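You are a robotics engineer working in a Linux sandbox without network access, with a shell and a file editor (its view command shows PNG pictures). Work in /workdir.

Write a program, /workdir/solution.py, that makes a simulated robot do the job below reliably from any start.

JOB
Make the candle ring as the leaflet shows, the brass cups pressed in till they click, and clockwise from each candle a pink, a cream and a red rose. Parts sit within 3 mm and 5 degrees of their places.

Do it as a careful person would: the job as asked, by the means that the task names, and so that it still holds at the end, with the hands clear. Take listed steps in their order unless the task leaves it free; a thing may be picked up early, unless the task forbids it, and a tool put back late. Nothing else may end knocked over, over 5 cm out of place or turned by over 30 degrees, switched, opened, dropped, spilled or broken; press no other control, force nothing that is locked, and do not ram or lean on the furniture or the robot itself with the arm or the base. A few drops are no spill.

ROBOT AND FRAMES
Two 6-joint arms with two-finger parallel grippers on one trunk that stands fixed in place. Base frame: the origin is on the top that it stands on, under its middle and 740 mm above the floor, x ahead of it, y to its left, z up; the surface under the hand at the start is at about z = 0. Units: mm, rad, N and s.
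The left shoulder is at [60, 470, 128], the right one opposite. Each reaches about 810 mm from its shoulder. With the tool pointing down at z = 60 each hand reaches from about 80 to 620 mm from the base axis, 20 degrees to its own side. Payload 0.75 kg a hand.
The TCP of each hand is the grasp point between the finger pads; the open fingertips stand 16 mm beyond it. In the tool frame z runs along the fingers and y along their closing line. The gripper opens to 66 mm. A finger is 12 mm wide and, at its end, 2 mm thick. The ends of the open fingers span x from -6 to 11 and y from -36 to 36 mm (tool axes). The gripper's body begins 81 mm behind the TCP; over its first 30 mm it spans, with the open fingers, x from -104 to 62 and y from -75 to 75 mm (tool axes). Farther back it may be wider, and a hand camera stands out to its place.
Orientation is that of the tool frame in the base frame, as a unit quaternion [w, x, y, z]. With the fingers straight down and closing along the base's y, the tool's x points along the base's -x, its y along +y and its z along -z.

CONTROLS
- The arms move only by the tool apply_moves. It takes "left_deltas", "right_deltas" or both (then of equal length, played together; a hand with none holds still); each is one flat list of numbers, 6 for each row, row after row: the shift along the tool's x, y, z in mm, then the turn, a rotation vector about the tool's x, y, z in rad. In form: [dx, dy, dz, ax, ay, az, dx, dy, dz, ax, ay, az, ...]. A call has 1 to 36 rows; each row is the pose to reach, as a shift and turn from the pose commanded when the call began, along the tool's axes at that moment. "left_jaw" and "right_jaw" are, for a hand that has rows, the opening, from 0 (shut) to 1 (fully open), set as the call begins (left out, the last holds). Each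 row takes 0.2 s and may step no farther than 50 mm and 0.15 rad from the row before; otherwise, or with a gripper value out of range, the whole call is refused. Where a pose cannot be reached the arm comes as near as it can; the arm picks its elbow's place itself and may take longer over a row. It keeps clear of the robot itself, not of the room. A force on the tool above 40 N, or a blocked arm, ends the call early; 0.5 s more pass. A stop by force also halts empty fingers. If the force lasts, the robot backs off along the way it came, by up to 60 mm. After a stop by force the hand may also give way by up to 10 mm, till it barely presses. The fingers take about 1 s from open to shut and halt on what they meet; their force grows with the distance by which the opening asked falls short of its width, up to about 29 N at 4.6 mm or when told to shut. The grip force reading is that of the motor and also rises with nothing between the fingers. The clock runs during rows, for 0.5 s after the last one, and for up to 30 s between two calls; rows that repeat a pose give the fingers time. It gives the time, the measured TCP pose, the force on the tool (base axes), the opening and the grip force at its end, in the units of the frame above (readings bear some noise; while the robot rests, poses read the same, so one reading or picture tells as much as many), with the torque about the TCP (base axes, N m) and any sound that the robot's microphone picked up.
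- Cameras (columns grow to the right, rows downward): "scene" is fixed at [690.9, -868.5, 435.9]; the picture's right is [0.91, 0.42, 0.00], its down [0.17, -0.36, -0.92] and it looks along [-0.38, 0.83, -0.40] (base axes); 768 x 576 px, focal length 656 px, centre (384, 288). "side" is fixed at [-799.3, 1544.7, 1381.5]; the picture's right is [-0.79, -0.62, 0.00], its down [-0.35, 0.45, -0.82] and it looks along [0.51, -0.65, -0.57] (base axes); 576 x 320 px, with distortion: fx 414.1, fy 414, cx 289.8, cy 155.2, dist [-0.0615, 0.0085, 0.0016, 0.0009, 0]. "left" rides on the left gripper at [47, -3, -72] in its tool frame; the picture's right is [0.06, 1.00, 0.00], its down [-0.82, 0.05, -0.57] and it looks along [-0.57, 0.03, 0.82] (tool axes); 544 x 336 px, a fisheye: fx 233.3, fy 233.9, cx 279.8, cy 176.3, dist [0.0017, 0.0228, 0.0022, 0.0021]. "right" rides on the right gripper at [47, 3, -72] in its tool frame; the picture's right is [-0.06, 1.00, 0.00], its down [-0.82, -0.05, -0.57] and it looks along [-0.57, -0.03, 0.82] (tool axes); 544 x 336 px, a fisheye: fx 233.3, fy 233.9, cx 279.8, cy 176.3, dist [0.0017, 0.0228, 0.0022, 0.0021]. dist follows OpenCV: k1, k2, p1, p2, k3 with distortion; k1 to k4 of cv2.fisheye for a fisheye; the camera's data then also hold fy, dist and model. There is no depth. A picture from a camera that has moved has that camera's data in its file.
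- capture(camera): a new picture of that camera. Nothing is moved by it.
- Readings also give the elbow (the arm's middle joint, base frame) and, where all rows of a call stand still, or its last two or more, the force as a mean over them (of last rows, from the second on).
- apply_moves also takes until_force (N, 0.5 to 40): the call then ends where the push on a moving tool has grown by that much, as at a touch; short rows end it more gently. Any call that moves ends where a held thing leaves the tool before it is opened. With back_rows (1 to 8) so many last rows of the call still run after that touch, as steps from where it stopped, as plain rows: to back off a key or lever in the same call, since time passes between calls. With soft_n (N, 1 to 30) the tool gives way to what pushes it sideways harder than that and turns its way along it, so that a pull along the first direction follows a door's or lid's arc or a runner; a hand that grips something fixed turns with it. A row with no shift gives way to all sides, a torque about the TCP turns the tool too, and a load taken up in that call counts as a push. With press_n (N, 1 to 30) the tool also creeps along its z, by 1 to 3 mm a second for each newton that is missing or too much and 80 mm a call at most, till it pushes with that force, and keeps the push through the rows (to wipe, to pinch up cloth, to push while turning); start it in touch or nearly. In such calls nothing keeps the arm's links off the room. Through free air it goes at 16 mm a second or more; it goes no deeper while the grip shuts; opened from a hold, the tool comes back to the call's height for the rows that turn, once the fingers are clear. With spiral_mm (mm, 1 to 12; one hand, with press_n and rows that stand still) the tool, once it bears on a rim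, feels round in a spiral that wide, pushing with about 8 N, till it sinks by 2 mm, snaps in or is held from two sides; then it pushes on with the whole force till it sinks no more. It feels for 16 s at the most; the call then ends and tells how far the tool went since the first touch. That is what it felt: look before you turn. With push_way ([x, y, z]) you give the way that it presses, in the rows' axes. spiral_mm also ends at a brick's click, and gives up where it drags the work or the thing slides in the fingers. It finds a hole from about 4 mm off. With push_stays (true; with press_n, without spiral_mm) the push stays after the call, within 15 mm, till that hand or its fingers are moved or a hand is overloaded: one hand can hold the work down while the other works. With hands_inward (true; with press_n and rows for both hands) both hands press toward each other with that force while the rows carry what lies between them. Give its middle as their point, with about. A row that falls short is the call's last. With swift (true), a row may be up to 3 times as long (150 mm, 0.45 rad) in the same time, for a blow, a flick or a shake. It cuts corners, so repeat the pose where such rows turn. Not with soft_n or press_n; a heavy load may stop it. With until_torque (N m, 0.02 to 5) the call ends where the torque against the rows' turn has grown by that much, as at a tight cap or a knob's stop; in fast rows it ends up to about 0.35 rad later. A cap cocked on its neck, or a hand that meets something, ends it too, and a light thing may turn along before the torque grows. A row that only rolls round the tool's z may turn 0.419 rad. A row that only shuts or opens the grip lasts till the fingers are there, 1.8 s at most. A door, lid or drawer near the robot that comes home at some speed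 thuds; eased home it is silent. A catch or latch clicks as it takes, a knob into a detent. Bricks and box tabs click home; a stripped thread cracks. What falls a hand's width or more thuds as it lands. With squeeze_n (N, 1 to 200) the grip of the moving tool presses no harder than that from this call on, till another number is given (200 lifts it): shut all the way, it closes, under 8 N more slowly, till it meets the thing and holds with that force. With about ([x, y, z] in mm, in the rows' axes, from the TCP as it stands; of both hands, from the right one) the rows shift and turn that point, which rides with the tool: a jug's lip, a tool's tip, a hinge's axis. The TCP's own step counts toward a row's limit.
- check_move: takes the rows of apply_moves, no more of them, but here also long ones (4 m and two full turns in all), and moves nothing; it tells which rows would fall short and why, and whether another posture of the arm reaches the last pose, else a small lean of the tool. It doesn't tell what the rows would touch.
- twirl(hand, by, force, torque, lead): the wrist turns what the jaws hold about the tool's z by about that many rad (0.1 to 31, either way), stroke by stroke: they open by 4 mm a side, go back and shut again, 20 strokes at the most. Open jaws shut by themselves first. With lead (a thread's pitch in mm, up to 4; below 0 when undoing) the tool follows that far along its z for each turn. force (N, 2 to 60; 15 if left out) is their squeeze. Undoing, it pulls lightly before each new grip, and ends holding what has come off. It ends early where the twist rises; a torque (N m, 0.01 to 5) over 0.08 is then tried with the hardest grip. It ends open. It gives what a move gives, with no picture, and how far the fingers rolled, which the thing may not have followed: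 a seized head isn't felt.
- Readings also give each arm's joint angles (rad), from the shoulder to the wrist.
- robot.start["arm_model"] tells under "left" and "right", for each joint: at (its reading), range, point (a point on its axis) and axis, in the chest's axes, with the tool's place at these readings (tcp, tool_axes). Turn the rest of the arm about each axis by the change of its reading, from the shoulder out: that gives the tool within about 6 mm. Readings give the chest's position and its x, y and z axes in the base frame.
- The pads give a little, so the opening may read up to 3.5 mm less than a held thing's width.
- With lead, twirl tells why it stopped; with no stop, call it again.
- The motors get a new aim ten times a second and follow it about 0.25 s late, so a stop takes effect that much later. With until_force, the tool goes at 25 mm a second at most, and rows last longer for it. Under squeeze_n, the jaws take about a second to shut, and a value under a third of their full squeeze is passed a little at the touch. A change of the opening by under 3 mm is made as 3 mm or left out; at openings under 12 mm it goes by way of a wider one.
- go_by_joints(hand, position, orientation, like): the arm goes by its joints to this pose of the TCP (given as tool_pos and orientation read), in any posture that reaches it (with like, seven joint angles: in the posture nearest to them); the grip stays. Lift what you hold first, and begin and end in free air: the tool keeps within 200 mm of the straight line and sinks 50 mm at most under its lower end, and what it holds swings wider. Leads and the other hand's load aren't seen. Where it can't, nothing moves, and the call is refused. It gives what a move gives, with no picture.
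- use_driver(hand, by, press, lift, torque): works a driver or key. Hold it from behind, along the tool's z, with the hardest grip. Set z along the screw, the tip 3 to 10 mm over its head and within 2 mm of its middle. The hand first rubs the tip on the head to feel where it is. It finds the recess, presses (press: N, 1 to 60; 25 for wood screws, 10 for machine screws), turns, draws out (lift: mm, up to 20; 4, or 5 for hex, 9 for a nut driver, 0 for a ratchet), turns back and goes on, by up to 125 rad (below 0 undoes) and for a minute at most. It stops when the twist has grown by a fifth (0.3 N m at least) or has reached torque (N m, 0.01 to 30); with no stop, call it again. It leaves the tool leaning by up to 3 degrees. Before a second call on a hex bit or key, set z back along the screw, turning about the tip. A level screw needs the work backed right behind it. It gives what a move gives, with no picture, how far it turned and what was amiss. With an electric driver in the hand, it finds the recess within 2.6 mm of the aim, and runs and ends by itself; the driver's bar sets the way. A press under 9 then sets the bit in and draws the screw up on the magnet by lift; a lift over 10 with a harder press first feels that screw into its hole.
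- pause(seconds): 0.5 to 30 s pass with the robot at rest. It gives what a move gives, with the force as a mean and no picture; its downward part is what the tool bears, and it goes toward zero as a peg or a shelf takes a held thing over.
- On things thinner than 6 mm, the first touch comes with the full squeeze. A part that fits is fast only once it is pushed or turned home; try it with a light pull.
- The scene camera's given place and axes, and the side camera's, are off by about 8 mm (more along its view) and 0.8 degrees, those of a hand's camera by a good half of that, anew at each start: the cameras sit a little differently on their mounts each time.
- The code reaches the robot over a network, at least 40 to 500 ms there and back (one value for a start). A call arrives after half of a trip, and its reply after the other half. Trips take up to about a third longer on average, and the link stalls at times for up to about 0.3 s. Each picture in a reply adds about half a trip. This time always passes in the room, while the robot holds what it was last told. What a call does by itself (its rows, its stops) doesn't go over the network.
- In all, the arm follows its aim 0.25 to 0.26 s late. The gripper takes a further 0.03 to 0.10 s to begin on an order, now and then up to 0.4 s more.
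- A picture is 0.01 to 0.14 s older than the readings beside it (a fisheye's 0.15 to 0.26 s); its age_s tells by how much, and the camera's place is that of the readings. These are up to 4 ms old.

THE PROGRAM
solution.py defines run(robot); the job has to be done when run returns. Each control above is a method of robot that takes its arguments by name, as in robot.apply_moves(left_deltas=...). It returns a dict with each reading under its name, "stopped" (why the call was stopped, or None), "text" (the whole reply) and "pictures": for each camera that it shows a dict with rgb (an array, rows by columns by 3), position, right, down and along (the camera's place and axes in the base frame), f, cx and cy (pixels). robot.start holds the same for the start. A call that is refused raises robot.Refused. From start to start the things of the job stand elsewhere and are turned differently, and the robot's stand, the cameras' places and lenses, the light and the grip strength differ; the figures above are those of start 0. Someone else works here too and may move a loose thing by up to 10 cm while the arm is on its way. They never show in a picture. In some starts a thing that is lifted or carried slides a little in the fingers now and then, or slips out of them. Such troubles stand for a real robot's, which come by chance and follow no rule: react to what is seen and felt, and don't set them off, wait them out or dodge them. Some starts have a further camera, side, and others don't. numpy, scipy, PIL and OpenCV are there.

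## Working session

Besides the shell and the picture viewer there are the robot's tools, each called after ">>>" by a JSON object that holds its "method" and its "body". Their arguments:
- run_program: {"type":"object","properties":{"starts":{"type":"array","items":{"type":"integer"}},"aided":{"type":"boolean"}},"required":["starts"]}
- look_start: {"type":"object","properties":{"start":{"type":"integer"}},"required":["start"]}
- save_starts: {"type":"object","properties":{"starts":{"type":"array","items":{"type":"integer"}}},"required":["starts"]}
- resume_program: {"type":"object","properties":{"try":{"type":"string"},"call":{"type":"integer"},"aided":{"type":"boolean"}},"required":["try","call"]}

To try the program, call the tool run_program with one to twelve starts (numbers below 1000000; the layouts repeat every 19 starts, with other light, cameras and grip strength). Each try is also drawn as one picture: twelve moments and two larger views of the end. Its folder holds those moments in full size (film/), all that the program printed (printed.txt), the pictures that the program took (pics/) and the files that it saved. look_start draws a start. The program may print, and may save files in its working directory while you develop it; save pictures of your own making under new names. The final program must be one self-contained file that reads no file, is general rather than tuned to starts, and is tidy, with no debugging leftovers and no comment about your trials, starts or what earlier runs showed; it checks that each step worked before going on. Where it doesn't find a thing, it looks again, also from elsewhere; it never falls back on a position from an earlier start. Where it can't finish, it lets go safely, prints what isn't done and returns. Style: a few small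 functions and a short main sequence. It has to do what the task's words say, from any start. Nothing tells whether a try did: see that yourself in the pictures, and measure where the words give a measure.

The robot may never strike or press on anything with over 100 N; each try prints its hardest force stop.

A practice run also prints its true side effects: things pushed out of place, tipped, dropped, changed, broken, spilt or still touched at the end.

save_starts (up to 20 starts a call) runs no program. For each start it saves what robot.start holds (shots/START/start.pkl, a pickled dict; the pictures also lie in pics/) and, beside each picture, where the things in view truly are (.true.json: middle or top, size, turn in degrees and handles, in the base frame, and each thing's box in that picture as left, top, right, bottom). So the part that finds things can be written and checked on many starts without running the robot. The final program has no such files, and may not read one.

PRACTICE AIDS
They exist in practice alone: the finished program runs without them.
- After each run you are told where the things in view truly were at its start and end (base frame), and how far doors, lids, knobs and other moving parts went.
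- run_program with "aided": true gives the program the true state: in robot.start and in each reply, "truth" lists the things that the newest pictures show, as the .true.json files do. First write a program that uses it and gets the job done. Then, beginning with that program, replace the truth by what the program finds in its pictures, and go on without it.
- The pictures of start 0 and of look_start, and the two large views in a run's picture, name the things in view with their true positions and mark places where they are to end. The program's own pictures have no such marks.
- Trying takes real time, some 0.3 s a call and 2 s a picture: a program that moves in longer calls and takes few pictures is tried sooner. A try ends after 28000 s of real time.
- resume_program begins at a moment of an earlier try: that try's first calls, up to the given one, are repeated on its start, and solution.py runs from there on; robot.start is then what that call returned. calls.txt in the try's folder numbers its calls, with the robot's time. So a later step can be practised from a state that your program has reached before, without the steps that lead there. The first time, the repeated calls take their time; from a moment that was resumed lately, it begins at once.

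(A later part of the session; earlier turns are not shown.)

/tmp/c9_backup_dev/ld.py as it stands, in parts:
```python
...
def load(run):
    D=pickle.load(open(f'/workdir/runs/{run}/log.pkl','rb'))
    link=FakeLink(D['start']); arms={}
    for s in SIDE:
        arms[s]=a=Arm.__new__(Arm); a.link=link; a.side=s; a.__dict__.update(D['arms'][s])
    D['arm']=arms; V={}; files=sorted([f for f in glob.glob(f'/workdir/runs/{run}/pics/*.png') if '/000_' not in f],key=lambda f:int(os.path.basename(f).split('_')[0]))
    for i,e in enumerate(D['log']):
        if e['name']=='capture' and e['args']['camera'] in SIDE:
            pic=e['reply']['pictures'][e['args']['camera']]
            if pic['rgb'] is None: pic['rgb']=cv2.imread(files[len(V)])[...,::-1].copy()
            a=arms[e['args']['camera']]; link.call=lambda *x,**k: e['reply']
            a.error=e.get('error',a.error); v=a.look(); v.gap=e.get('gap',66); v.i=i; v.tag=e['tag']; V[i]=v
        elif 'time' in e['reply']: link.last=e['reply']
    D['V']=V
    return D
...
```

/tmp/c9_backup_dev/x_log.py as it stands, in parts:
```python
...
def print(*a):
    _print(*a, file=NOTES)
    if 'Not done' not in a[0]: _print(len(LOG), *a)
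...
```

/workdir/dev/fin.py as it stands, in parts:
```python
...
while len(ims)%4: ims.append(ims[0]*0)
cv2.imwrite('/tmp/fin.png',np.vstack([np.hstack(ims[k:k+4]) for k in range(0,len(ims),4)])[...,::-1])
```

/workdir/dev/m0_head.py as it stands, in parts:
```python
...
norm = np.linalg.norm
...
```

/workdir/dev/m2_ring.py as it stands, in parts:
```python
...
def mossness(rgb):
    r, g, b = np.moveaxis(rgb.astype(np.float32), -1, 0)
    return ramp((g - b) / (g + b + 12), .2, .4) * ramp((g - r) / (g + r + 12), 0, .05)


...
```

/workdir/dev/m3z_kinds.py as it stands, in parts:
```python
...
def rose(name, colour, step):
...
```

>>> {"method": "run_program", "body": {"starts": [71,72,73,74,75,76,77,78,79,80]}}

```text
start 71: the program ran to its end; ended at 2478 s after 1352 calls; force stops 0; side effects: none; picture: runs/034_start71/film.png
truly, at the start (base frame, mm): moss ring middle [379.0, 10.0, 18.0], turned 80.0 degrees; leaf collar middle [133.0, -46.0, 8.0], turned -65.0 degrees; candle middle [401.0, -244.0, 61.0], turned -92.0 degrees; leaf collar middle [231.0, -234.0, 8.0], turned -13.0 degrees; candle middle [399.0, -312.0, 61.0], turned -92.0 degrees; leaf collar middle [127.0, -343.0, 8.0], turned -57.0 degrees; candle middle [397.0, -379.0, 61.0], turned -92.0 degrees; rose head middle [336.0, 339.0, 47.0], turned -160.0 degrees; rose head middle [255.0, 377.0, 26.0], turned 149.0 degrees; rose head middle [127.0, 139.0, 22.0], turned 26.0 degrees; rose head middle [260.0, 190.0, 47.0], turned 123.0 degrees; rose head middle [461.0, 286.0, 22.0], turned 159.0 degrees; rose head middle [411.0, 426.0, 22.0], turned 96.0 degrees; rose head middle [490.0, 208.0, 22.0], turned 79.0 degrees; rose head middle [183.0, 240.0, 22.0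], turned -36.0 degrees; rose head middle [103.0, 281.0, 22.0], turned -3.0 degrees
truly, at the end (base frame, mm): moss ring middle [379.0, 10.0, 18.0], turned 80.0 degrees; leaf collar middle [412.0, -79.0, 44.0], turned -10.0 degrees; candle middle [411.0, -79.0, 97.0], turned 15.0 degrees; leaf collar middle [440.0, 83.0, 44.0], turned 13.0 degrees; candle middle [440.0, 83.0, 97.0], turned -23.0 degrees; leaf collar middle [285.0, 27.0, 44.0], turned -13.0 degrees; candle middle [285.0, 27.0, 96.0], turned 87.0 degrees; rose head middle [451.0, -53.0, 52.0], turned 60.0 degrees; rose head middle [317.0, -62.0, 52.0], turned 12.0 degrees; rose head middle [361.0, -86.0, 52.0], turned 62.0 degrees; rose head middle [291.0, -21.0, 52.0], turned -111.0 degrees; rose head middle [346.0, 97.0, 52.0], turned 136.0 degrees; rose head middle [470.0, 42.0, 52.0], turned 31.0 degrees; rose head middle [393.0, 103.0, 52.0], turned 25.0 degrees; rose head middle [474.0, -5.0, 52.0], turned 2.0 degrees; rose head middle [304.0, 70.0, 52.0], turned 91.0 degrees
Trouble: refused: row 1 steps farther than a row can; nothing moved

start 72: the program ran to its end; ended at 3152 s after 1561 calls; force stops 0; side effects: none; picture: runs/034_start72/film.png
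truly, at the start (base frame, mm): moss ring middle [296.0, -64.0, 18.0], turned -88.0 degrees; leaf collar middle [118.0, -131.0, 8.0], turned -79.0 degrees; candle middle [379.0, -257.0, 61.0], turned -90.0 degrees; leaf collar middle [170.0, -353.0, 8.0], turned 116.0 degrees; candle middle [379.0, -325.0, 61.0], turned -90.0 degrees; leaf collar middle [531.0, -241.0, 8.0], turned -39.0 degrees; candle middle [379.0, -393.0, 61.0], turned -90.0 degrees; rose head middle [98.0, 126.0, 22.0], turned -172.0 degrees; rose head middle [87.0, 324.0, 22.0], turned -61.0 degrees; rose head middle [332.0, 101.0, 26.0], turned -44.0 degrees; rose head middle [165.0, 117.0, 22.0], turned 2.0 degrees; rose head middle [432.0, 304.0, 22.0], turned 5.0 degrees; rose head middle [222.0, 391.0, 22.0], turned 79.0 degrees; rose head middle [427.0, 119.0, 22.0], turned 8.0 degrees; rose head middle [354.0, 405.0, 22.0], turned -171.0 degrees; rose head middle [436.0, 184.0, 22.0], turned 68.0 degrees
truly, at the end (base frame, mm): moss ring middle [296.0, -63.0, 18.0], turned -88.0 degrees; leaf collar middle [391.0, -60.0, 44.0], turned -53.0 degrees; candle middle [391.0, -59.0, 97.0], turned 20.0 degrees; leaf collar middle [246.0, 18.0, 44.0], turned -87.0 degrees; candle middle [246.0, 17.0, 96.0], turned 91.0 degrees; leaf collar middle [251.0, -148.0, 44.0], turned -89.0 degrees; candle middle [252.0, -147.0, 96.0], turned -142.0 degrees; rose head middle [375.0, -12.0, 52.0], turned 4.0 degrees; rose head middle [341.0, 20.0, 52.0], turned 74.0 degrees; rose head middle [294.0, 30.0, 52.0], turned 44.0 degrees; rose head middle [298.0, -156.0, 52.0], turned 153.0 degrees; rose head middle [202.0, -67.0, 52.0], turned 91.0 degrees; rose head middle [379.0, -106.0, 52.0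], turned 153.0 degrees; rose head middle [214.0, -20.0, 52.0], turned 1.0 degrees; rose head middle [347.0, -144.0, 52.0], turned 122.0 degrees; rose head middle [217.0, -114.0, 52.0], turned 13.0 degrees
Trouble: no place to look from
Trouble: the fingers missed a cream rose

start 73: the program ran to its end; ended at 2160 s after 1120 calls; force stops 0; side effects: none; picture: runs/034_start73/film.png
truly, at the start (base frame, mm): moss ring middle [305.0, -55.0, 18.0], turned -90.0 degrees; leaf collar middle [86.0, -105.0, 8.0], turned -3.0 degrees; candle middle [379.0, -257.0, 61.0], turned -90.0 degrees; leaf collar middle [219.0, -314.0, 8.0], turned -77.0 degrees; candle middle [379.0, -325.0, 61.0], turned -90.0 degrees; leaf collar middle [82.0, -325.0, 8.0], turned 159.0 degrees; candle middle [379.0, -393.0, 61.0], turned -90.0 degrees; rose head middle [26.0, 135.0, 22.0], turned 159.0 degrees; rose head middle [121.0, 11.0, 22.0], turned -103.0 degrees; rose head middle [445.0, 150.0, 22.0], turned -177.0 degrees; rose head middle [387.0, 154.0, 33.0], turned -61.0 degrees; rose head middle [96.0, 301.0, 22.0], turned -173.0 degrees; rose head middle [285.0, 383.0, 22.0], turned -56.0 degrees; rose head middle [434.0, 282.0, 21.0], turned -21.0 degrees; rose head middle [284.0, 142.0, 47.0], turned 47.0 degrees; rose head middle [210.0, 215.0, 47.0], turned 118.0 degrees
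truly, at the end (base frame, mm): moss ring middle [306.0, -54.0, 18.0], turned -90.0 degrees; leaf collar middle [401.0, -54.0, 44.0], turned 14.0 degrees; candle middle [401.0, -53.0, 96.0], turned 39.0 degrees; leaf collar middle [258.0, -136.0, 44.0], turned -179.0 degrees; candle middle [259.0, 29.0, 96.0], turned 5.0 degrees; leaf collar middle [259.0, 29.0, 44.0], turned -40.0 degrees; candle middle [258.0, -136.0, 96.0], turned -19.0 degrees; rose head middle [225.0, -7.0, 52.0], turned -26.0 degrees; rose head middle [354.0, 28.0, 52.0], turned 14.0 degrees; rose head middle [221.0, -101.0, 52.0], turned 15.0 degrees; rose head middle [305.0, -149.0, 52.0], turned 1.0 degrees; rose head middle [211.0, -51.0, 52.0], turned -16.0 degrees; rose head middle [306.0, 41.0, 52.0], turned 73.0 degrees; rose head middle [389.0, -8.0, 52.0], turned 42.0 degrees; rose head middle [354.0, -138.0, 52.0], turned 9.0 degrees; rose head middle [389.0, -100.0, 52.0], turned 97.0 degrees

start 74: the program ran to its end; ended at 3288 s after 1515 calls; force stops 0; side effects: none; picture: runs/034_start74/film.png
truly, at the start (base frame, mm): moss ring middle [305.0, -55.0, 18.0], turned -90.0 degrees; leaf collar middle [201.0, -489.0, 8.0], turned -87.0 degrees; candle middle [373.0, -243.0, 61.0], turned -89.0 degrees; leaf collar middle [1.0, -216.0, 8.0], turned -152.0 degrees; candle middle [374.0, -311.0, 61.0], turned -89.0 degrees; leaf collar middle [223.0, -369.0, 8.0], turned -167.0 degrees; candle middle [375.0, -379.0, 61.0], turned -89.0 degrees; rose head middle [287.0, 215.0, 47.0], turned -90.0 degrees; rose head middle [440.0, 144.0, 22.0], turned 50.0 degrees; rose head middle [99.0, 103.0, 22.0], turned 176.0 degrees; rose head middle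 [78.0, -80.0, 22.0], turned 5.0 degrees; rose head middle [431.0, 354.0, 22.0], turned -24.0 degrees; rose head middle [255.0, 401.0, 22.0], turned -173.0 degrees; rose head middle [328.0, 355.0, 22.0], turned -110.0 degrees; rose head middle [145.0, 266.0, 25.0], turned -96.0 degrees; rose head middle [185.0, 340.0, 26.0], turned -177.0 degrees
truly, at the end (base frame, mm): moss ring middle [305.0, -55.0, 18.0], turned -90.0 degrees; leaf collar middle [258.0, 27.0, 44.0], turned -82.0 degrees; candle middle [400.0, -56.0, 97.0], turned 72.0 degrees; leaf collar middle [400.0, -55.0, 44.0], turned 48.0 degrees; candle middle [258.0, 27.0, 97.0], turned -21.0 degrees; leaf collar middle [258.0, -137.0, 44.0], turned 3.0 degrees; candle middle [258.0, -137.0, 96.0], turned 177.0 degrees; rose head middle [307.0, -150.0, 52.0], turned -125.0 degrees; rose head middle [354.0, 29.0, 52.0], turned 51.0 degrees; rose head middle [388.0, -103.0, 52.0], turned 130.0 degrees; rose head middle [221.0, -7.0, 52.0], turned 154.0 degrees; rose head middle [352.0, -139.0, 52.0], turned -119.0 degrees; rose head middle [221.0, -103.0, 52.0], turned 14.0 degrees; rose head middle [388.0, -7.0, 52.0], turned 43.0 degrees; rose head middle [213.0, -55.0, 52.0], turned -18.0 degrees; rose head middle [304.0, 39.0, 52.0], turned 42.0 degrees
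Trouble: a cup is not where it was
Trouble: refused: row 1 steps farther than a row can; nothing moved

start 75: the program ran to its end; ended at 2365 s after 1299 calls; force stops 0; side effects: none; picture: runs/034_start75/film.png
truly, at the start (base frame, mm): moss ring middle [355.0, 95.0, 18.0], turned -90.0 degrees; leaf collar middle [265.0, -80.0, 8.0], turned -90.0 degrees; candle middle [500.0, -104.0, 61.0], turned -93.0 degrees; leaf collar middle [247.0, -203.0, 8.0], turned -59.0 degrees; candle middle [497.0, -172.0, 61.0], turned -93.0 degrees; leaf collar middle [172.0, -319.0, 8.0], turned -93.0 degrees; candle middle [493.0, -240.0, 61.0], turned -93.0 degrees; rose head middle [460.0, 446.0, 25.0], turned 64.0 degrees; rose head middle [272.0, 561.0, 22.0], turned -170.0 degrees; rose head middle [69.0, 325.0, 22.0], turned -93.0 degrees; rose head middle [360.0, 255.0, 27.0], turned 38.0 degrees; rose head middle [384.0, 544.0, 22.0], turned 5.0 degrees; rose head middle [307.0, 458.0, 47.0], turned -47.0 degrees; rose head middle [495.0, 207.0, 21.0], turned -22.0 degrees; rose head middle [93.0, 240.0, 22.0], turned 107.0 degrees; rose head middle [168.0, -24.0, 22.0], turned 59.0 degrees
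truly, at the end (base frame, mm): moss ring middle [354.0, 94.0, 18.0], turned -90.0 degrees; leaf collar middle [307.0, 12.0, 44.0], turned -8.0 degrees; candle middle [306.0, 176.0, 97.0], turned -6.0 degrees; leaf collar middle [449.0, 94.0, 44.0], turned 46.0 degrees; candle middle [307.0, 11.0, 96.0], turned -114.0 degrees; leaf collar middle [307.0, 176.0, 44.0], turned 2.0 degrees; candle middle [449.0, 94.0, 96.0], turned -160.0 degrees; rose head middle [356.0, -2.0, 52.0], turned 9.0 degrees; rose head middle [402.0, 175.0, 52.0], turned 61.0 degrees; rose head middle [356.0, 190.0, 52.0], turned 103.0 degrees; rose head middle [438.0, 140.0, 52.0], turned 55.0 degrees; rose head middle [401.0, 10.0, 52.0], turned 104.0 degrees; rose head middle [270.0, 46.0, 52.0], turned 62.0 degrees; rose head middle [274.0, 141.0, 52.0], turned 25.0 degrees; rose head middle [260.0, 94.0, 52.0], turned -16.0 degrees; rose head middle [434.0, 47.0, 52.0], turned 135.0 degrees

start 76: the program ran to its end; ended at 2231 s after 1169 calls; force stops 0; side effects: none; picture: runs/034_start76/film.png
truly, at the start (base frame, mm): moss ring middle [355.0, -5.0, 18.0], turned -90.0 degrees; leaf collar middle [138.0, -146.0, 8.0], turned -147.0 degrees; candle middle [405.0, -202.0, 61.0], turned -93.0 degrees; leaf collar middle [180.0, -266.0, 8.0], turned 177.0 degrees; candle middle [401.0, -270.0, 61.0], turned -93.0 degrees; leaf collar middle [368.0, -452.0, 8.0], turned 136.0 degrees; candle middle [397.0, -338.0, 61.0], turned -93.0 degrees; rose head middle [151.0, 22.0, 22.0], turned -173.0 degrees; rose head middle [382.0, 452.0, 21.0], turned 75.0 degrees; rose head middle [430.0, 193.0, 47.0], turned -39.0 degrees; rose head middle [103.0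, 130.0, 22.0], turned -104.0 degrees; rose head middle [352.0, 474.0, 21.0], turned -66.0 degrees; rose head middle [336.0, 338.0, 47.0], turned -95.0 degrees; rose head middle [449.0, 353.0, 22.0], turned 35.0 degrees; rose head middle [334.0, 192.0, 47.0], turned 47.0 degrees; rose head middle [131.0, 273.0, 22.0], turned 78.0 degrees
truly, at the end (base frame, mm): moss ring middle [357.0, -2.0, 18.0], turned -90.0 degrees; leaf collar middle [452.0, -1.0, 44.0], turned -75.0 degrees; candle middle [310.0, 80.0, 96.0], turned 6.0 degrees; leaf collar middle [310.0, -85.0, 44.0], turned 99.0 degrees; candle middle [310.0, -85.0, 96.0], turned -178.0 degrees; leaf collar middle [309.0, 80.0, 44.0], turned 151.0 degrees; candle middle [452.0, -2.0, 96.0], turned 174.0 degrees; rose head middle [356.0, -95.0, 52.0], turned 152.0 degrees; rose head middle [262.0, -2.0, 52.0], turned 150.0 degrees; rose head middle [356.0, 92.0, 52.0], turned 18.0 degrees; rose head middle [276.0, 46.0, 52.0], turned 14.0 degrees; rose head middle [402.0, 80.0, 52.0], turned -166.0 degrees; rose head middle [439.0, -49.0, 52.0], turned -30.0 degrees; rose head middle [438.0, 44.0, 52.0], turned 88.0 degrees; rose head middle [404.0, -86.0, 52.0], turned 0.0 degrees; rose head middle [273.0, -51.0, 52.0], turned 14.0 degrees

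start 77: the program ran to its end; ended at 2371 s after 1334 calls; force stops 0; side effects: none; picture: runs/034_start77/film.png
truly, at the start (base frame, mm): moss ring middle [379.0, -2.0, 18.0], turned -91.0 degrees; leaf collar middle [261.0, -195.0, 8.0], turned -94.0 degrees; candle middle [417.0, -207.0, 61.0], turned -87.0 degrees; leaf collar middle [159.0, -277.0, 8.0], turned -11.0 degrees; candle middle [421.0, -275.0, 61.0], turned -87.0 degrees; leaf collar middle [447.0, -441.0, 8.0], turned -153.0 degrees; candle middle [424.0, -343.0, 61.0], turned -87.0 degrees; rose head middle [139.0, -79.0, 22.0], turned 59.0 degrees; rose head middle [224.0, 288.0, 27.0], turned -61.0 degrees; rose head middle [333.0, 191.0, 47.0], turned 151.0 degrees; rose head middle [195.0, 62.0, 22.0], turned 69.0 degrees; rose head middle [231.0, 455.0, 22.0], turned -128.0 degrees; rose head middle [96.0, 318.0, 22.0], turned -67.0 degrees; rose head middle [410.0, 340.0, 47.0], turned -24.0 degrees; rose head middle [417.0, 447.0, 22.0], turned -124.0 degrees; rose head middle [480.0, 304.0, 22.0], turned 2.0 degrees
truly, at the end (base frame, mm): moss ring middle [379.0, -1.0, 18.0], turned -91.0 degrees; leaf collar middle [333.0, 81.0, 44.0], turned 139.0 degrees; candle middle [474.0, -2.0, 96.0], turned -75.0 degrees; leaf collar middle [474.0, -3.0, 44.0], turned 51.0 degrees; candle middle [334.0, 82.0, 97.0], turned -83.0 degrees; leaf collar middle [330.0, -82.0, 44.0], turned -148.0 degrees; candle middle [330.0, -83.0, 96.0], turned -83.0 degrees; rose head middle [462.0, 46.0, 52.0], turned 150.0 degrees; rose head middle [286.0, 0.0, 52.0], turned -30.0 degrees; rose head middle [459.0, -49.0, 52.0], turned 146.0 degrees; rose head middle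 [299.0, 50.0, 52.0], turned 122.0 degrees; rose head middle [427.0, 82.0, 52.0], turned 44.0 degrees; rose head middle [382.0, 93.0, 52.0], turned 75.0 degrees; rose head middle [376.0, -95.0, 52.0], turned 70.0 degrees; rose head middle [424.0, -85.0, 52.0], turned 90.0 degrees; rose head middle [296.0, -47.0, 52.0], turned 31.0 degrees
Trouble: a cup is not where it was

start 78: the program ran to its end; ended at 2285 s after 1270 calls; force stops 0; side effects: none; picture: runs/034_start78/film.png
truly, at the start (base frame, mm): moss ring middle [390.0, 0.0, 18.0], turned -90.0 degrees; leaf collar middle [204.0, -202.0, 8.0], turned -104.0 degrees; candle middle [415.0, -217.0, 61.0], turned -88.0 degrees; leaf collar middle [202.0, -70.0, 8.0], turned -93.0 degrees; candle middle [417.0, -285.0, 61.0], turned -88.0 degrees; leaf collar middle [302.0, -442.0, 8.0], turned 175.0 degrees; candle middle [419.0, -353.0, 61.0], turned -88.0 degrees; rose head middle [100.0, 70.0, 22.0], turned -76.0 degrees; rose head middle [253.0, 376.0, 27.0], turned -148.0 degrees; rose head middle [494.0, 312.0, 22.0], turned -92.0 degrees; rose head middle [65.0, 241.0, 22.0], turned -70.0 degrees; rose head middle [485.0, 192.0, 22.0], turned 161.0 degrees; rose head middle [199.0, 325.0, 22.0], turned 176.0 degrees; rose head middle [480.0, 426.0, 22.0], turned 23.0 degrees; rose head middle [334.0, 192.0, 47.0], turned 47.0 degrees; rose head middle [370.0, 428.0, 22.0], turned 35.0 degrees
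truly, at the end (base frame, mm): moss ring middle [389.0, 1.0, 18.0], turned -90.0 degrees; leaf collar middle [484.0, 0.0, 44.0], turned -152.0 degrees; candle middle [342.0, 83.0, 96.0], turned -72.0 degrees; leaf collar middle [342.0, -82.0, 44.0], turned -72.0 degrees; candle middle [342.0, -82.0, 96.0], turned -123.0 degrees; leaf collar middle [341.0, 83.0, 44.0], turned 102.0 degrees; candle middle [484.0, 0.0, 96.0], turned -103.0 degrees; rose head middle [471.0, 46.0, 52.0], turned 53.0 degrees; rose head middle [436.0, 81.0, 52.0], turned 42.0 degrees; rose head middle [309.0, -48.0, 52.0], turned 22.0 degrees; rose head middle [306.0, 46.0, 52.0], turned 12.0 degrees; rose head middle [292.0, 1.0, 52.0], turned -19.0 degrees; rose head middle [390.0, 94.0, 52.0], turned 59.0 degrees; rose head middle [390.0, -92.0, 52.0], turned 37.0 degrees; rose head middle [435.0, -82.0, 52.0], turned 0.0 degrees; rose head middle [470.0, -45.0, 52.0], turned 121.0 degrees

start 79: the program ran to its end; ended at 2773 s after 1332 calls; force stops 0; side effects: none; picture: runs/034_start79/film.png
truly, at the start (base frame, mm): moss ring middle [315.0, -49.0, 18.0], turned -92.0 degrees; leaf collar middle [100.0, -230.0, 8.0], turned -43.0 degrees; candle middle [379.0, -257.0, 61.0], turned -90.0 degrees; leaf collar middle [370.0, -507.0, 8.0], turned 151.0 degrees; candle middle [379.0, -325.0, 61.0], turned -90.0 degrees; leaf collar middle [225.0, -509.0, 8.0], turned -171.0 degrees; candle middle [379.0, -393.0, 61.0], turned -90.0 degrees; rose head middle [118.0, 85.0, 22.0], turned -145.0 degrees; rose head middle [212.0, 290.0, 47.0], turned -19.0 degrees; rose head middle [106.0, -93.0, 22.0], turned -177.0 degrees; rose head middle [0.0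, 156.0, 22.0], turned 154.0 degrees; rose head middle [111.0, 338.0, 22.0], turned 93.0 degrees; rose head middle [443.0, 144.0, 22.0], turned -5.0 degrees; rose head middle [410.0, 305.0, 26.0], turned 91.0 degrees; rose head middle [288.0, 395.0, 22.0], turned 151.0 degrees; rose head middle [210.0, 215.0, 47.0], turned 118.0 degrees
truly, at the end (base frame, mm): moss ring middle [314.0, -50.0, 18.0], turned -92.0 degrees; leaf collar middle [409.0, -54.0, 44.0], turned 9.0 degrees; candle middle [264.0, -130.0, 97.0], turned 37.0 degrees; leaf collar middle [270.0, 35.0, 44.0], turned 165.0 degrees; candle middle [270.0, 35.0, 96.0], turned -43.0 degrees; leaf collar middle [264.0, -130.0, 44.0], turned -8.0 degrees; candle middle [410.0, -54.0, 96.0], turned -154.0 degrees; rose head middle [313.0, -144.0, 52.0], turned 16.0 degrees; rose head middle [219.0, -44.0, 52.0], turned 150.0 degrees; rose head middle [396.0, -100.0, 52.0], turned 153.0 degrees; rose head middle [236.0, 1.0, 52.0], turned 19.0 degrees; rose head middle [365.0, 32.0, 52.0], turned -2.0 degrees; rose head middle [320.0, 46.0, 52.0], turned 42.0 degrees; rose head middle [399.0, -7.0, 52.0], turned 55.0 degrees; rose head middle [357.0, -132.0, 52.0], turned 117.0 degrees; rose head middle [229.0, -92.0, 52.0], turned 165.0 degrees
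Trouble: a cream rose is not where it was

start 80: the program ran to its end; ended at 2366 s after 1266 calls; force stops 0; side effects: none; picture: runs/034_start80/film.png
truly, at the start (base frame, mm): moss ring middle [355.0, -5.0, 18.0], turned -90.0 degrees; leaf collar middle [181.0, -195.0, 8.0], turned -90.0 degrees; candle middle [429.0, -207.0, 61.0], turned -90.0 degrees; leaf collar middle [309.0, -431.0, 8.0], turned 90.0 degrees; candle middle [429.0, -275.0, 61.0], turned -90.0 degrees; leaf collar middle [577.0, -308.0, 8.0], turned -100.0 degrees; candle middle [429.0, -343.0, 61.0], turned -90.0 degrees; rose head middle [315.0, 461.0, 22.0], turned -117.0 degrees; rose head middle [497.0, 332.0, 22.0], turned -84.0 degrees; rose head middle [495.0, 193.0, 22.0], turned -101.0 degrees; rose head middle [424.0, 462.0, 22.0], turned 132.0 degrees; rose head middle [476.0, 258.0, 22.0], turned 143.0 degrees; rose head middle [74.0, 265.0, 22.0], turned 13.0 degrees; rose head middle [154.0, 55.0, 22.0], turned 61.0 degrees; rose head middle [372.0, 159.0, 29.0], turned 21.0 degrees; rose head middle [205.0, 223.0, 25.0], turned -89.0 degrees
truly, at the end (base frame, mm): moss ring middle [358.0, -3.0, 18.0], turned -89.0 degrees; leaf collar middle [311.0, -85.0, 44.0], turned -36.0 degrees; candle middle [310.0, 78.0, 96.0], turned -72.0 degrees; leaf collar middle [309.0, 79.0, 44.0], turned 15.0 degrees; candle middle [312.0, -86.0, 97.0], turned -46.0 degrees; leaf collar middle [453.0, -2.0, 44.0], turned -131.0 degrees; candle middle [453.0, -2.0, 96.0], turned -179.0 degrees; rose head middle [439.0, 45.0, 52.0], turned 29.0 degrees; rose head middle [262.0, -3.0, 52.0], turned -16.0 degrees; rose head middle [358.0, 90.0, 52.0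], turned 73.0 degrees; rose head middle [274.0, 45.0, 52.0], turned -3.0 degrees; rose head middle [407.0, -84.0, 52.0], turned 86.0 degrees; rose head middle [442.0, -50.0, 52.0], turned 137.0 degrees; rose head middle [359.0, -96.0, 52.0], turned 137.0 degrees; rose head middle [403.0, 80.0, 52.0], turned 42.0 degrees; rose head middle [275.0, -52.0, 52.0], turned 13.0 degrees
```

```bash
cd /workdir; ls runs/034_start71 runs/034_start71/film; head -5 runs/034_start71/calls.txt | cut -c1-300; grep -n -i -B4 -A3 "refus" runs/034_start71/calls.txt runs/034_start74/calls.txt | cut -c1-330
```

```text
runs/034_start71:
calls.txt
film
film.png
pics
printed.txt
solution.py

runs/034_start71/film:
00_0s.png
01_49s.png
02_120s.png
03_199s.png
04_354s.png
05_557s.png
06_856s.png
07_1059s.png
08_1306s.png
09_1612s.png
10_2090s.png
11_2478s.png
1 0.8 s go_by_joints
2 1.6 s go_by_joints
3 4.4 s apply_moves
4 8.0 s apply_moves
5 13.8 s apply_moves
```

View /workdir/runs/034_start71/film.png

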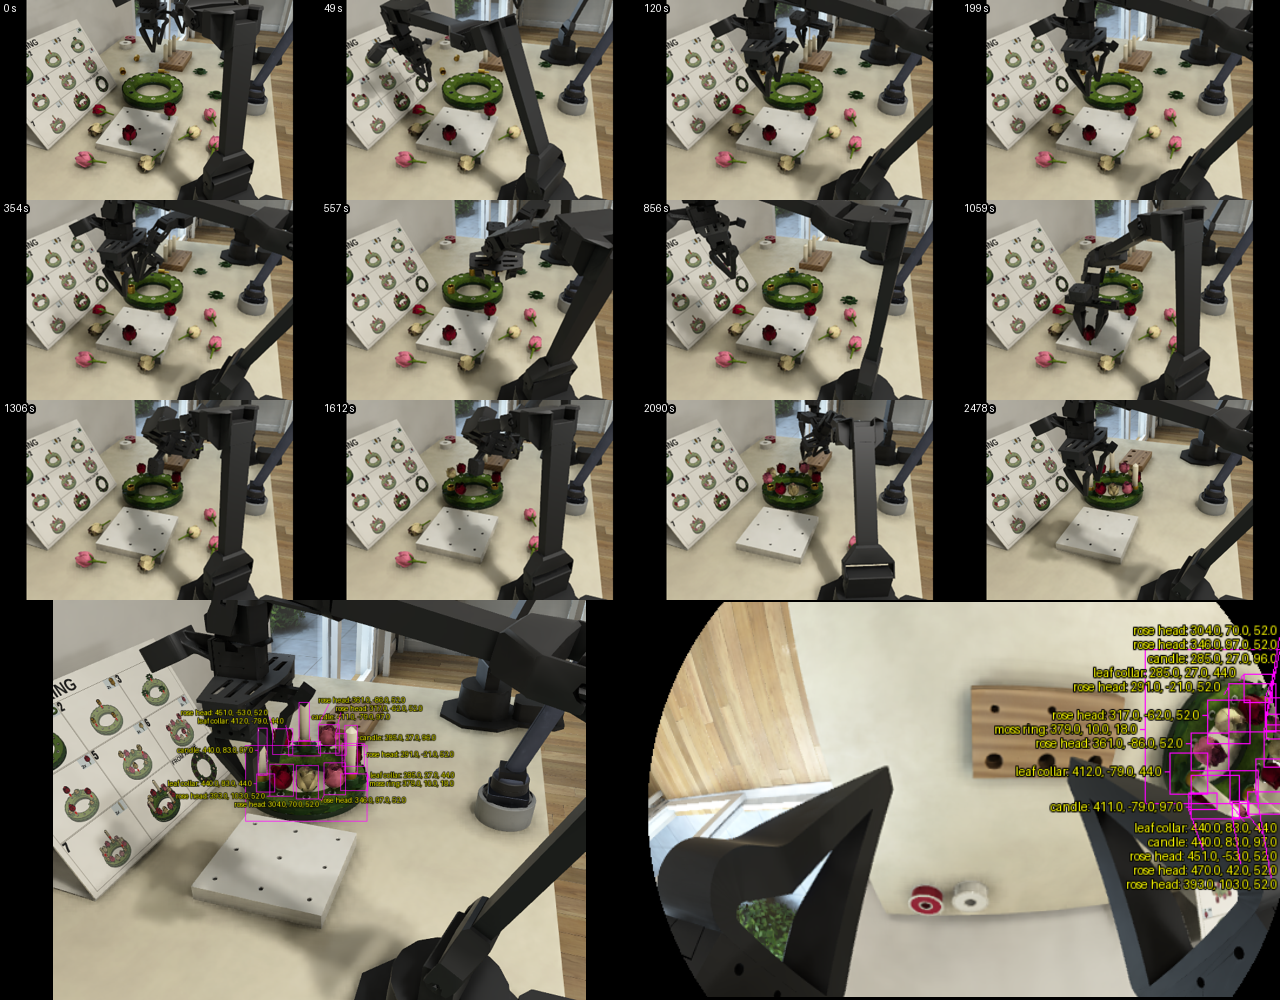

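```bash
cd /workdir/dev; ls ../runs/034_start71/pics | sort -n | tail -6; cat > fin2.py <<'E'
# top-down of the finished rings of tidy runs, from the last overview pictures
from ld import *
ims=[]
for run in sys.argv[1:]:
    files=sorted([f for f in glob.glob(f'/workdir/runs/{run}/pics/*.png') if '/000_' not in f],key=lambda f:int(os.path.basename(f).split('_')[0]))[-4:]
    best=None
    for f in files:
        rgb=cv2.imread(f)[...,::-1].copy(); m=mossness(rgb)>.5
        ys,xs=np.nonzero(cv2.morphologyEx(m.astype(np.uint8),cv2.MORPH_OPEN,np.ones((3,3))))
        if best is None or len(xs)>best[0]: best=len(xs),rgb,(float(np.median(xs)),float(np.median(ys)))
    im=cv2.resize(cv2.getRectSubPix(best[1],(270,270),best[2]),(400,400),interpolation=cv2.INTER_CUBIC); cv2.putText(im,run,(3,16),0,.6,(255,0,0),2); ims.append(im)
while len(ims)%4: ims.append(ims[0]*0)
cv2.imwrite('/tmp/fin.png',np.vstack([np.hstack(ims[k:k+4]) for k in range(0,len(ims),4)])[...,::-1])
E
python fin2.py $(ls ../runs | grep ^034)
```

```text
1414_left.json
1414_left.png
1418_right.json
1418_right.png
1421_right.json
1421_right.png
```

View /tmp/fin.png

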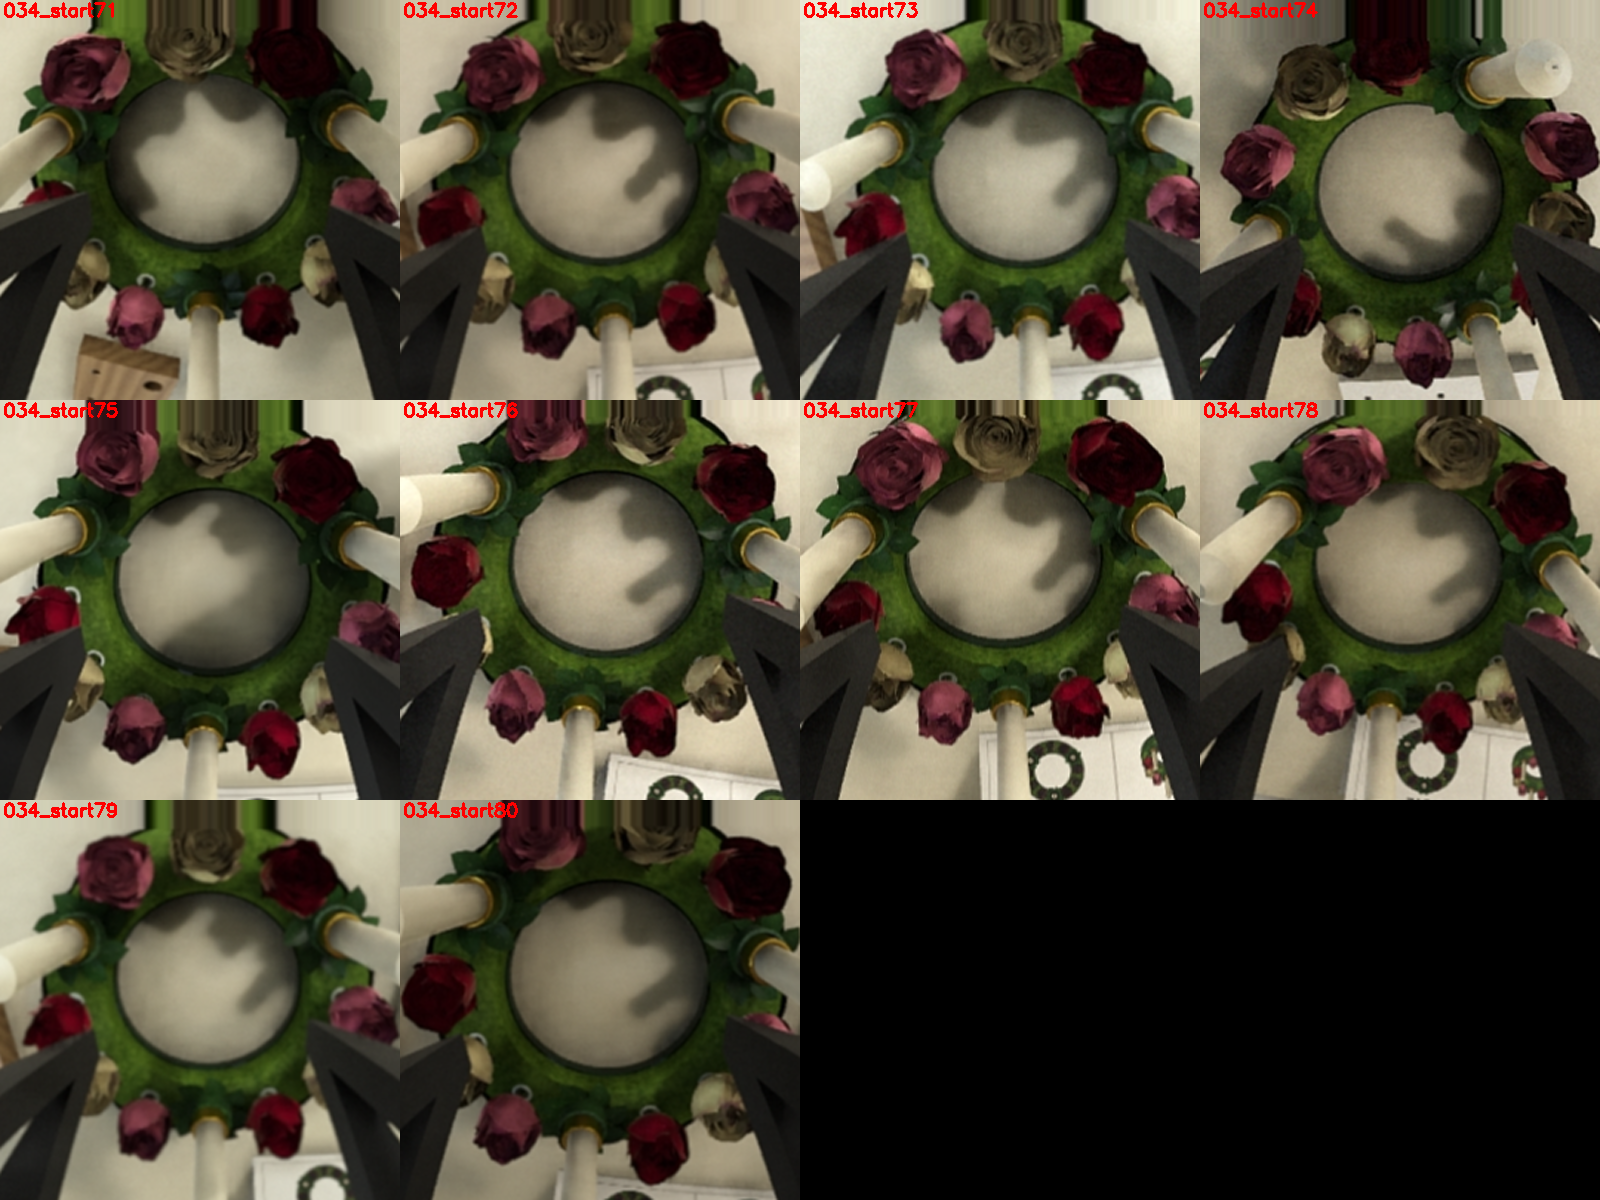

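```bash
cd /workdir/dev; cat > meas.py <<'E'
# offsets of the parts from the hole circle, from the true places at the end (rounded to 1 mm)
import numpy as np, sys
for line in open(sys.argv[1]):
    s,*g=line.split('|'); ring,col,can,rose=[np.array(x.split(),float).reshape(-1,2) for x in g]
    P=np.r_[col,can]; c=P.mean(0); t=np.angle(np.exp(3j*np.arctan2(*(P-c).T[::-1])).sum())/3
    H=c+95*np.c_[np.cos(a:=t+np.arange(12)*np.pi/6),np.sin(a)]
    off=lambda Q:np.linalg.norm(Q[:,None]-H,axis=2)
    print(s,'centre %.1f'%np.linalg.norm(c-ring[0]),*['%s %.1f'%(n,off(Q).min(1).max()) for n,Q in (('collar',col),('candle',can),('rose',rose))],'holes',len(set(off(np.r_[can,rose]).argmin(1))))
E
cat > t034.txt <<'E'
71|379 10|412 -79 440 83 285 27|411 -79 440 83 285 27|451 -53 317 -62 361 -86 291 -21 346 97 470 42 393 103 474 -5 304 70
72|296 -63|391 -60 246 18 251 -148|391 -59 246 17 252 -147|375 -12 341 20 294 30 298 -156 202 -67 379 -106 214 -20 347 -144 217 -114
73|306 -54|401 -54 258 -136 259 29|401 -53 259 29 258 -136|225 -7 354 28 221 -101 305 -149 211 -51 306 41 389 -8 354 -138 389 -100
74|305 -55|258 27 400 -55 258 -137|400 -56 258 27 258 -137|307 -150 354 29 388 -103 221 -7 352 -139 221 -103 388 -7 213 -55 304 39
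75|354 94|307 12 449 94 307 176|306 176 307 11 449 94|356 -2 402 175 356 190 438 140 401 10 270 46 274 141 260 94 434 47
76|357 -2|452 -1 310 -85 309 80|310 80 310 -85 452 -2|356 -95 262 -2 356 92 276 46 402 80 439 -49 438 44 404 -86 273 -51
77|379 -1|333 81 474 -3 330 -82|474 -2 334 82 330 -83|462 46 286 0 459 -49 299 50 427 82 382 93 376 -95 424 -85 296 -47
78|389 1|484 0 342 -82 341 83|342 83 342 -82 484 0|471 46 436 81 309 -48 306 46 292 1 390 94 390 -92 435 -82 470 -45
79|314 -50|409 -54 270 35 264 -130|264 -130 270 35 410 -54|313 -144 219 -44 396 -100 236 1 365 32 320 46 399 -7 357 -132 229 -92
80|358 -3|311 -85 309 79 453 -2|310 78 312 -86 453 -2|439 45 262 -3 358 90 274 45 407 -84 442 -50 359 -96 403 80 275 -52
E
python meas.py t034.txt; grep -a -l "refused" ../runs/0[23]*/notes.txt; grep -a -B4 "refused" ../runs/0[23]*/notes.txt | cut -c1-330 | head -40; echo; grep -a -h "out of reach" ../runs/0[23]*/notes.txt | cut -c1-260 | head -20; grep -a -c "out of reach" ../runs/03[01]*/notes.txt | tr '\n' ' '
```

```text
71 centre 0.4 collar 0.7 candle 0.3 rose 3.1 holes 12
72 centre 0.2 collar 1.1 candle 0.8 rose 2.6 holes 12
73 centre 0.5 collar 0.4 candle 0.8 rose 2.6 holes 12
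74 centre 0.4 collar 0.5 candle 0.7 rose 2.7 holes 12
75 centre 0.2 collar 0.6 candle 0.5 rose 2.6 holes 12
76 centre 0.2 collar 0.7 candle 0.8 rose 2.7 holes 12
77 centre 0.2 collar 0.9 candle 0.9 rose 2.5 holes 12
78 centre 0.7 collar 0.8 candle 0.5 rose 2.8 holes 12
79 centre 0.6 collar 0.7 candle 0.7 rose 2.5 holes 12
80 centre 0.0 collar 0.9 candle 0.8 rose 2.3 holes 12
../runs/026_start27/notes.txt
../runs/026_start27/notes.txt-205   pick right [ 123.43 -134.52   12.75] room 9.0 gap 44 shown [0.84 0.79] change [ 0.87  0.01 -0.13 -0.   -0.01 -0.01] needed 0.45 aside 0
../runs/026_start27/notes.txt-208     at [-0.23  0.66 -0.19  0.01 -0.    0.  ] room 8.7 gap 44
../runs/026_start27/notes.txt-210     gap 25.7
../runs/026_start27/notes.txt-214 SOUND ['right hand out of reach, approached as far as the arm can: row 36 (row 36: joint 4, 6 at its end (1 is at the shoulder); short by 14.0 mm and 0.122 rad)']
../runs/026_start27/notes.txt:Trouble refused: row 1 steps farther than a row can; nothing moved

658 SOUND ["right hand out of reach, approached as far as the arm can: row 7 (row 7: the arm can't take that pose from this posture; short by 2.0 mm and 0.087 rad)"]
660 SOUND ["right hand out of reach, approached as far as the arm can: row 1 (row 1: the arm can't take that pose from this posture; short by 26.0 mm and 0.087 rad)"]
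667 SOUND ["right hand out of reach, approached as far as the arm can: row 6 (row 6: the arm can't take that pose from this posture; short by 7.0 mm and 0.14 rad)"]
675 SOUND ["right hand out of reach, approached as far as the arm can: row 9 (row 9: the arm can't take that pose from this posture; short by 3.0 mm and 0.087 rad)"]
677 SOUND ["right hand out of reach, approached as far as the arm can: row 1 (row 1: the arm can't take that pose from this posture; short by 5.0 mm and 0.087 rad)"]
680 SOUND ['right hand out of reach, approached as far as the arm can: row 4 (row 4: joint 6 at its end (1 is at the shoulder); short by 2.0 mm and 0.122 rad)']
684 SOUND ['right hand out of reach, approached as far as the arm can: row 17 (row 17: joint 4 at its end (1 is at the shoulder); short by 20.0 mm and 0.105 rad)']
687 SOUND ['right hand out of reach, approached as far as the arm can: row 5 (row 5: joint 4 at its end (1 is at the shoulder); short by 8.0 mm and 0.07 rad)']
690 SOUND ['right hand out of reach, approached as far as the arm can: row 2 (row 2: joint 4 at its end (1 is at the shoulder); short by 28.0 mm and 0.175 rad)']
693 SOUND ['right hand out of reach, approached as far as the arm can: row 5 (row 5: joint 4 at its end (1 is at the shoulder); short by 8.0 mm and 0.052 rad)']
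696 SOUND ['right hand out of reach, approached as far as the arm can: row 2 (row 2: joint 4 at its end (1 is at the shoulder); short by 22.0 mm and 0.122 rad)']
388 SOUND ["right hand out of reach, approached as far as the arm can: row 4 (row 4: the arm can't take that pose from this posture; short by 6.0 mm and 0.035 rad)"]
396 SOUND ['right hand out of reach, approached as far as the arm can: row 10 (row 10: joint 6 at its end (1 is at the shoulder); short by 2.0 mm and 0.07 rad)']
398 SOUND ['right hand out of reach, approached as far as the arm can: row 1 (row 1: joint 6 at its end (1 is at the shoulder); short by 22.0 mm and 0.035 rad)']
542 SOUND ["right hand out of reach, approached as far as the arm can: row 9 (row 9: the arm can't take that pose from this posture; short by 2.0 mm and 0.087 rad)"]
557 SOUND ['right hand out of reach, approached as far as the arm can: row 8 (row 8: joint 4 at its end (1 is at the shoulder); short by 5.0 mm and 0.035 rad)']
559 SOUND ['right hand out of reach, approached as far as the arm can: row 1 (row 1: joint 4 at its end (1 is at the shoulder); short by 19.0 mm and 0.105 rad)']
308 SOUND ["right hand out of reach, approached as far as the arm can: row 5 (row 5: the arm can't take that pose from this posture; short by 6.0 mm and 0.087 rad)"]
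559 SOUND ["right hand out of reach, approached as far as the arm can: row 11 (row 11: the arm can't take that pose from this posture; short by 5.0 mm and 0.07 rad)"]
573 SOUND ['right hand out of reach, approached as far as the arm can: row 16 (row 16: joint 4 at its end (1 is at the shoulder); short by 10.0 mm and 0.122 rad)']
../runs/030_start55/notes.txt:0 ../runs/030_start56/notes.txt:0 ../runs/030_start57/notes.txt:0 ../runs/030_start58/notes.txt:0 ../runs/030_start59/notes.txt:0 ../runs/030_start60/notes.txt:0 ../runs/030_start61/notes.txt:0 ../runs/030_start62/notes.txt:0 ../runs/030_start63/notes.txt:0 ../runs/030_start64/notes.txt:0 ../runs/031_start55/notes.txt:0 ../runs/031_start56/notes.txt:0 ../runs/031_start59/notes.txt:0 ../runs/031_start60/notes.txt:0 ../runs/031_start65/notes.txt:0 ../runs/031_start66/notes.txt:0 ../runs/031_start67/notes.txt:0 ../runs/031_start68/notes.txt:0 ../runs/031_start69/notes.txt:0 ../runs/031_start70/notes.txt:0 
```

```bash
cd /workdir/runs; for s in 71 72 73 74 75 76 77 78 79 80; do echo $s $(grep go_by_joints 034_start$s/calls.txt | awk '{print $1}' | tail -n +3 | tr '\n' ' '); done; grep -v -E "^[0-9]+ [0-9.]+ s (apply_moves|pause|capture|go_by_joints)$" 034_start*/calls.txt | head; cd ../dev; python - <<'E'
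import numpy as np
o=[]
for line in open('t034.txt'):
    s,*g=line.split('|'); ring,col,can,rose=[np.array(x.split(),float).reshape(-1,2) for x in g]
    P=np.r_[col,can]; c=(P.mean(0)*3+ring[0])/4; t=np.angle(np.exp(3j*np.arctan2(*(P-c).T[::-1])).sum())/3
    H=c+95*np.c_[np.cos(a:=t+np.arange(12)*np.pi/6),np.sin(a)]
    o+=list(np.linalg.norm(rose[:,None]-H,axis=2).min(1))
o=np.array(o); print(o.mean(),o.std(),np.sort(o).round(1))
E
```

```text
71 412
72
73
74 576
75
76
77
78
79
80
1.7937162675811964 0.6172806688057606 [0.2 0.5 0.6 0.6 0.6 0.6 0.7 0.8 0.8 0.9 0.9 0.9 0.9 0.9 0.9 1.1 1.1 1.3
 1.4 1.4 1.4 1.4 1.5 1.5 1.5 1.5 1.5 1.6 1.6 1.6 1.6 1.6 1.7 1.7 1.7 1.7
 1.8 1.8 1.9 1.9 1.9 1.9 1.9 1.9 1.9 1.9 1.9 1.9 1.9 1.9 2.  2.  2.  2.
 2.  2.  2.  2.1 2.1 2.1 2.1 2.2 2.2 2.2 2.2 2.2 2.2 2.2 2.3 2.3 2.3 2.3
 2.3 2.3 2.4 2.4 2.4 2.4 2.5 2.5 2.5 2.5 2.6 2.6 2.6 2.6 2.7 2.7 2.8 3. ]
```

```bash
cd /workdir; sed -n 400,416p runs/034_start71/calls.txt; sed -n 564,580p runs/034_start74/calls.txt; cat > solution.py <<'E'
def run(robot):
    print(robot.start["text"])
E
```

```text
400 716.9 s capture
401 722.3 s apply_moves
402 723.7 s pause
403 723.8 s capture
404 725.5 s apply_moves
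405 727.3 s apply_moves
406 728.8 s apply_moves
407 730.4 s apply_moves
408 731.2 s apply_moves
409 733.2 s apply_moves
410 734.8 s apply_moves
411 740.2 s apply_moves
412 741.0 s go_by_joints
413 742.1 s apply_moves
414 743.9 s apply_moves
415 745.5 s apply_moves
416 746.7 s apply_moves
564 1210.5 s capture
565 1216.0 s apply_moves
566 1217.9 s pause
567 1218.2 s capture
568 1220.4 s apply_moves
569 1222.5 s apply_moves
570 1224.5 s apply_moves
571 1226.6 s apply_moves
572 1227.6 s apply_moves
573 1229.9 s apply_moves
574 1231.6 s apply_moves
575 1237.9 s apply_moves
576 1239.1 s go_by_joints
577 1241.0 s apply_moves
578 1250.5 s apply_moves
579 1251.8 s apply_moves
580 1254.5 s apply_moves
```

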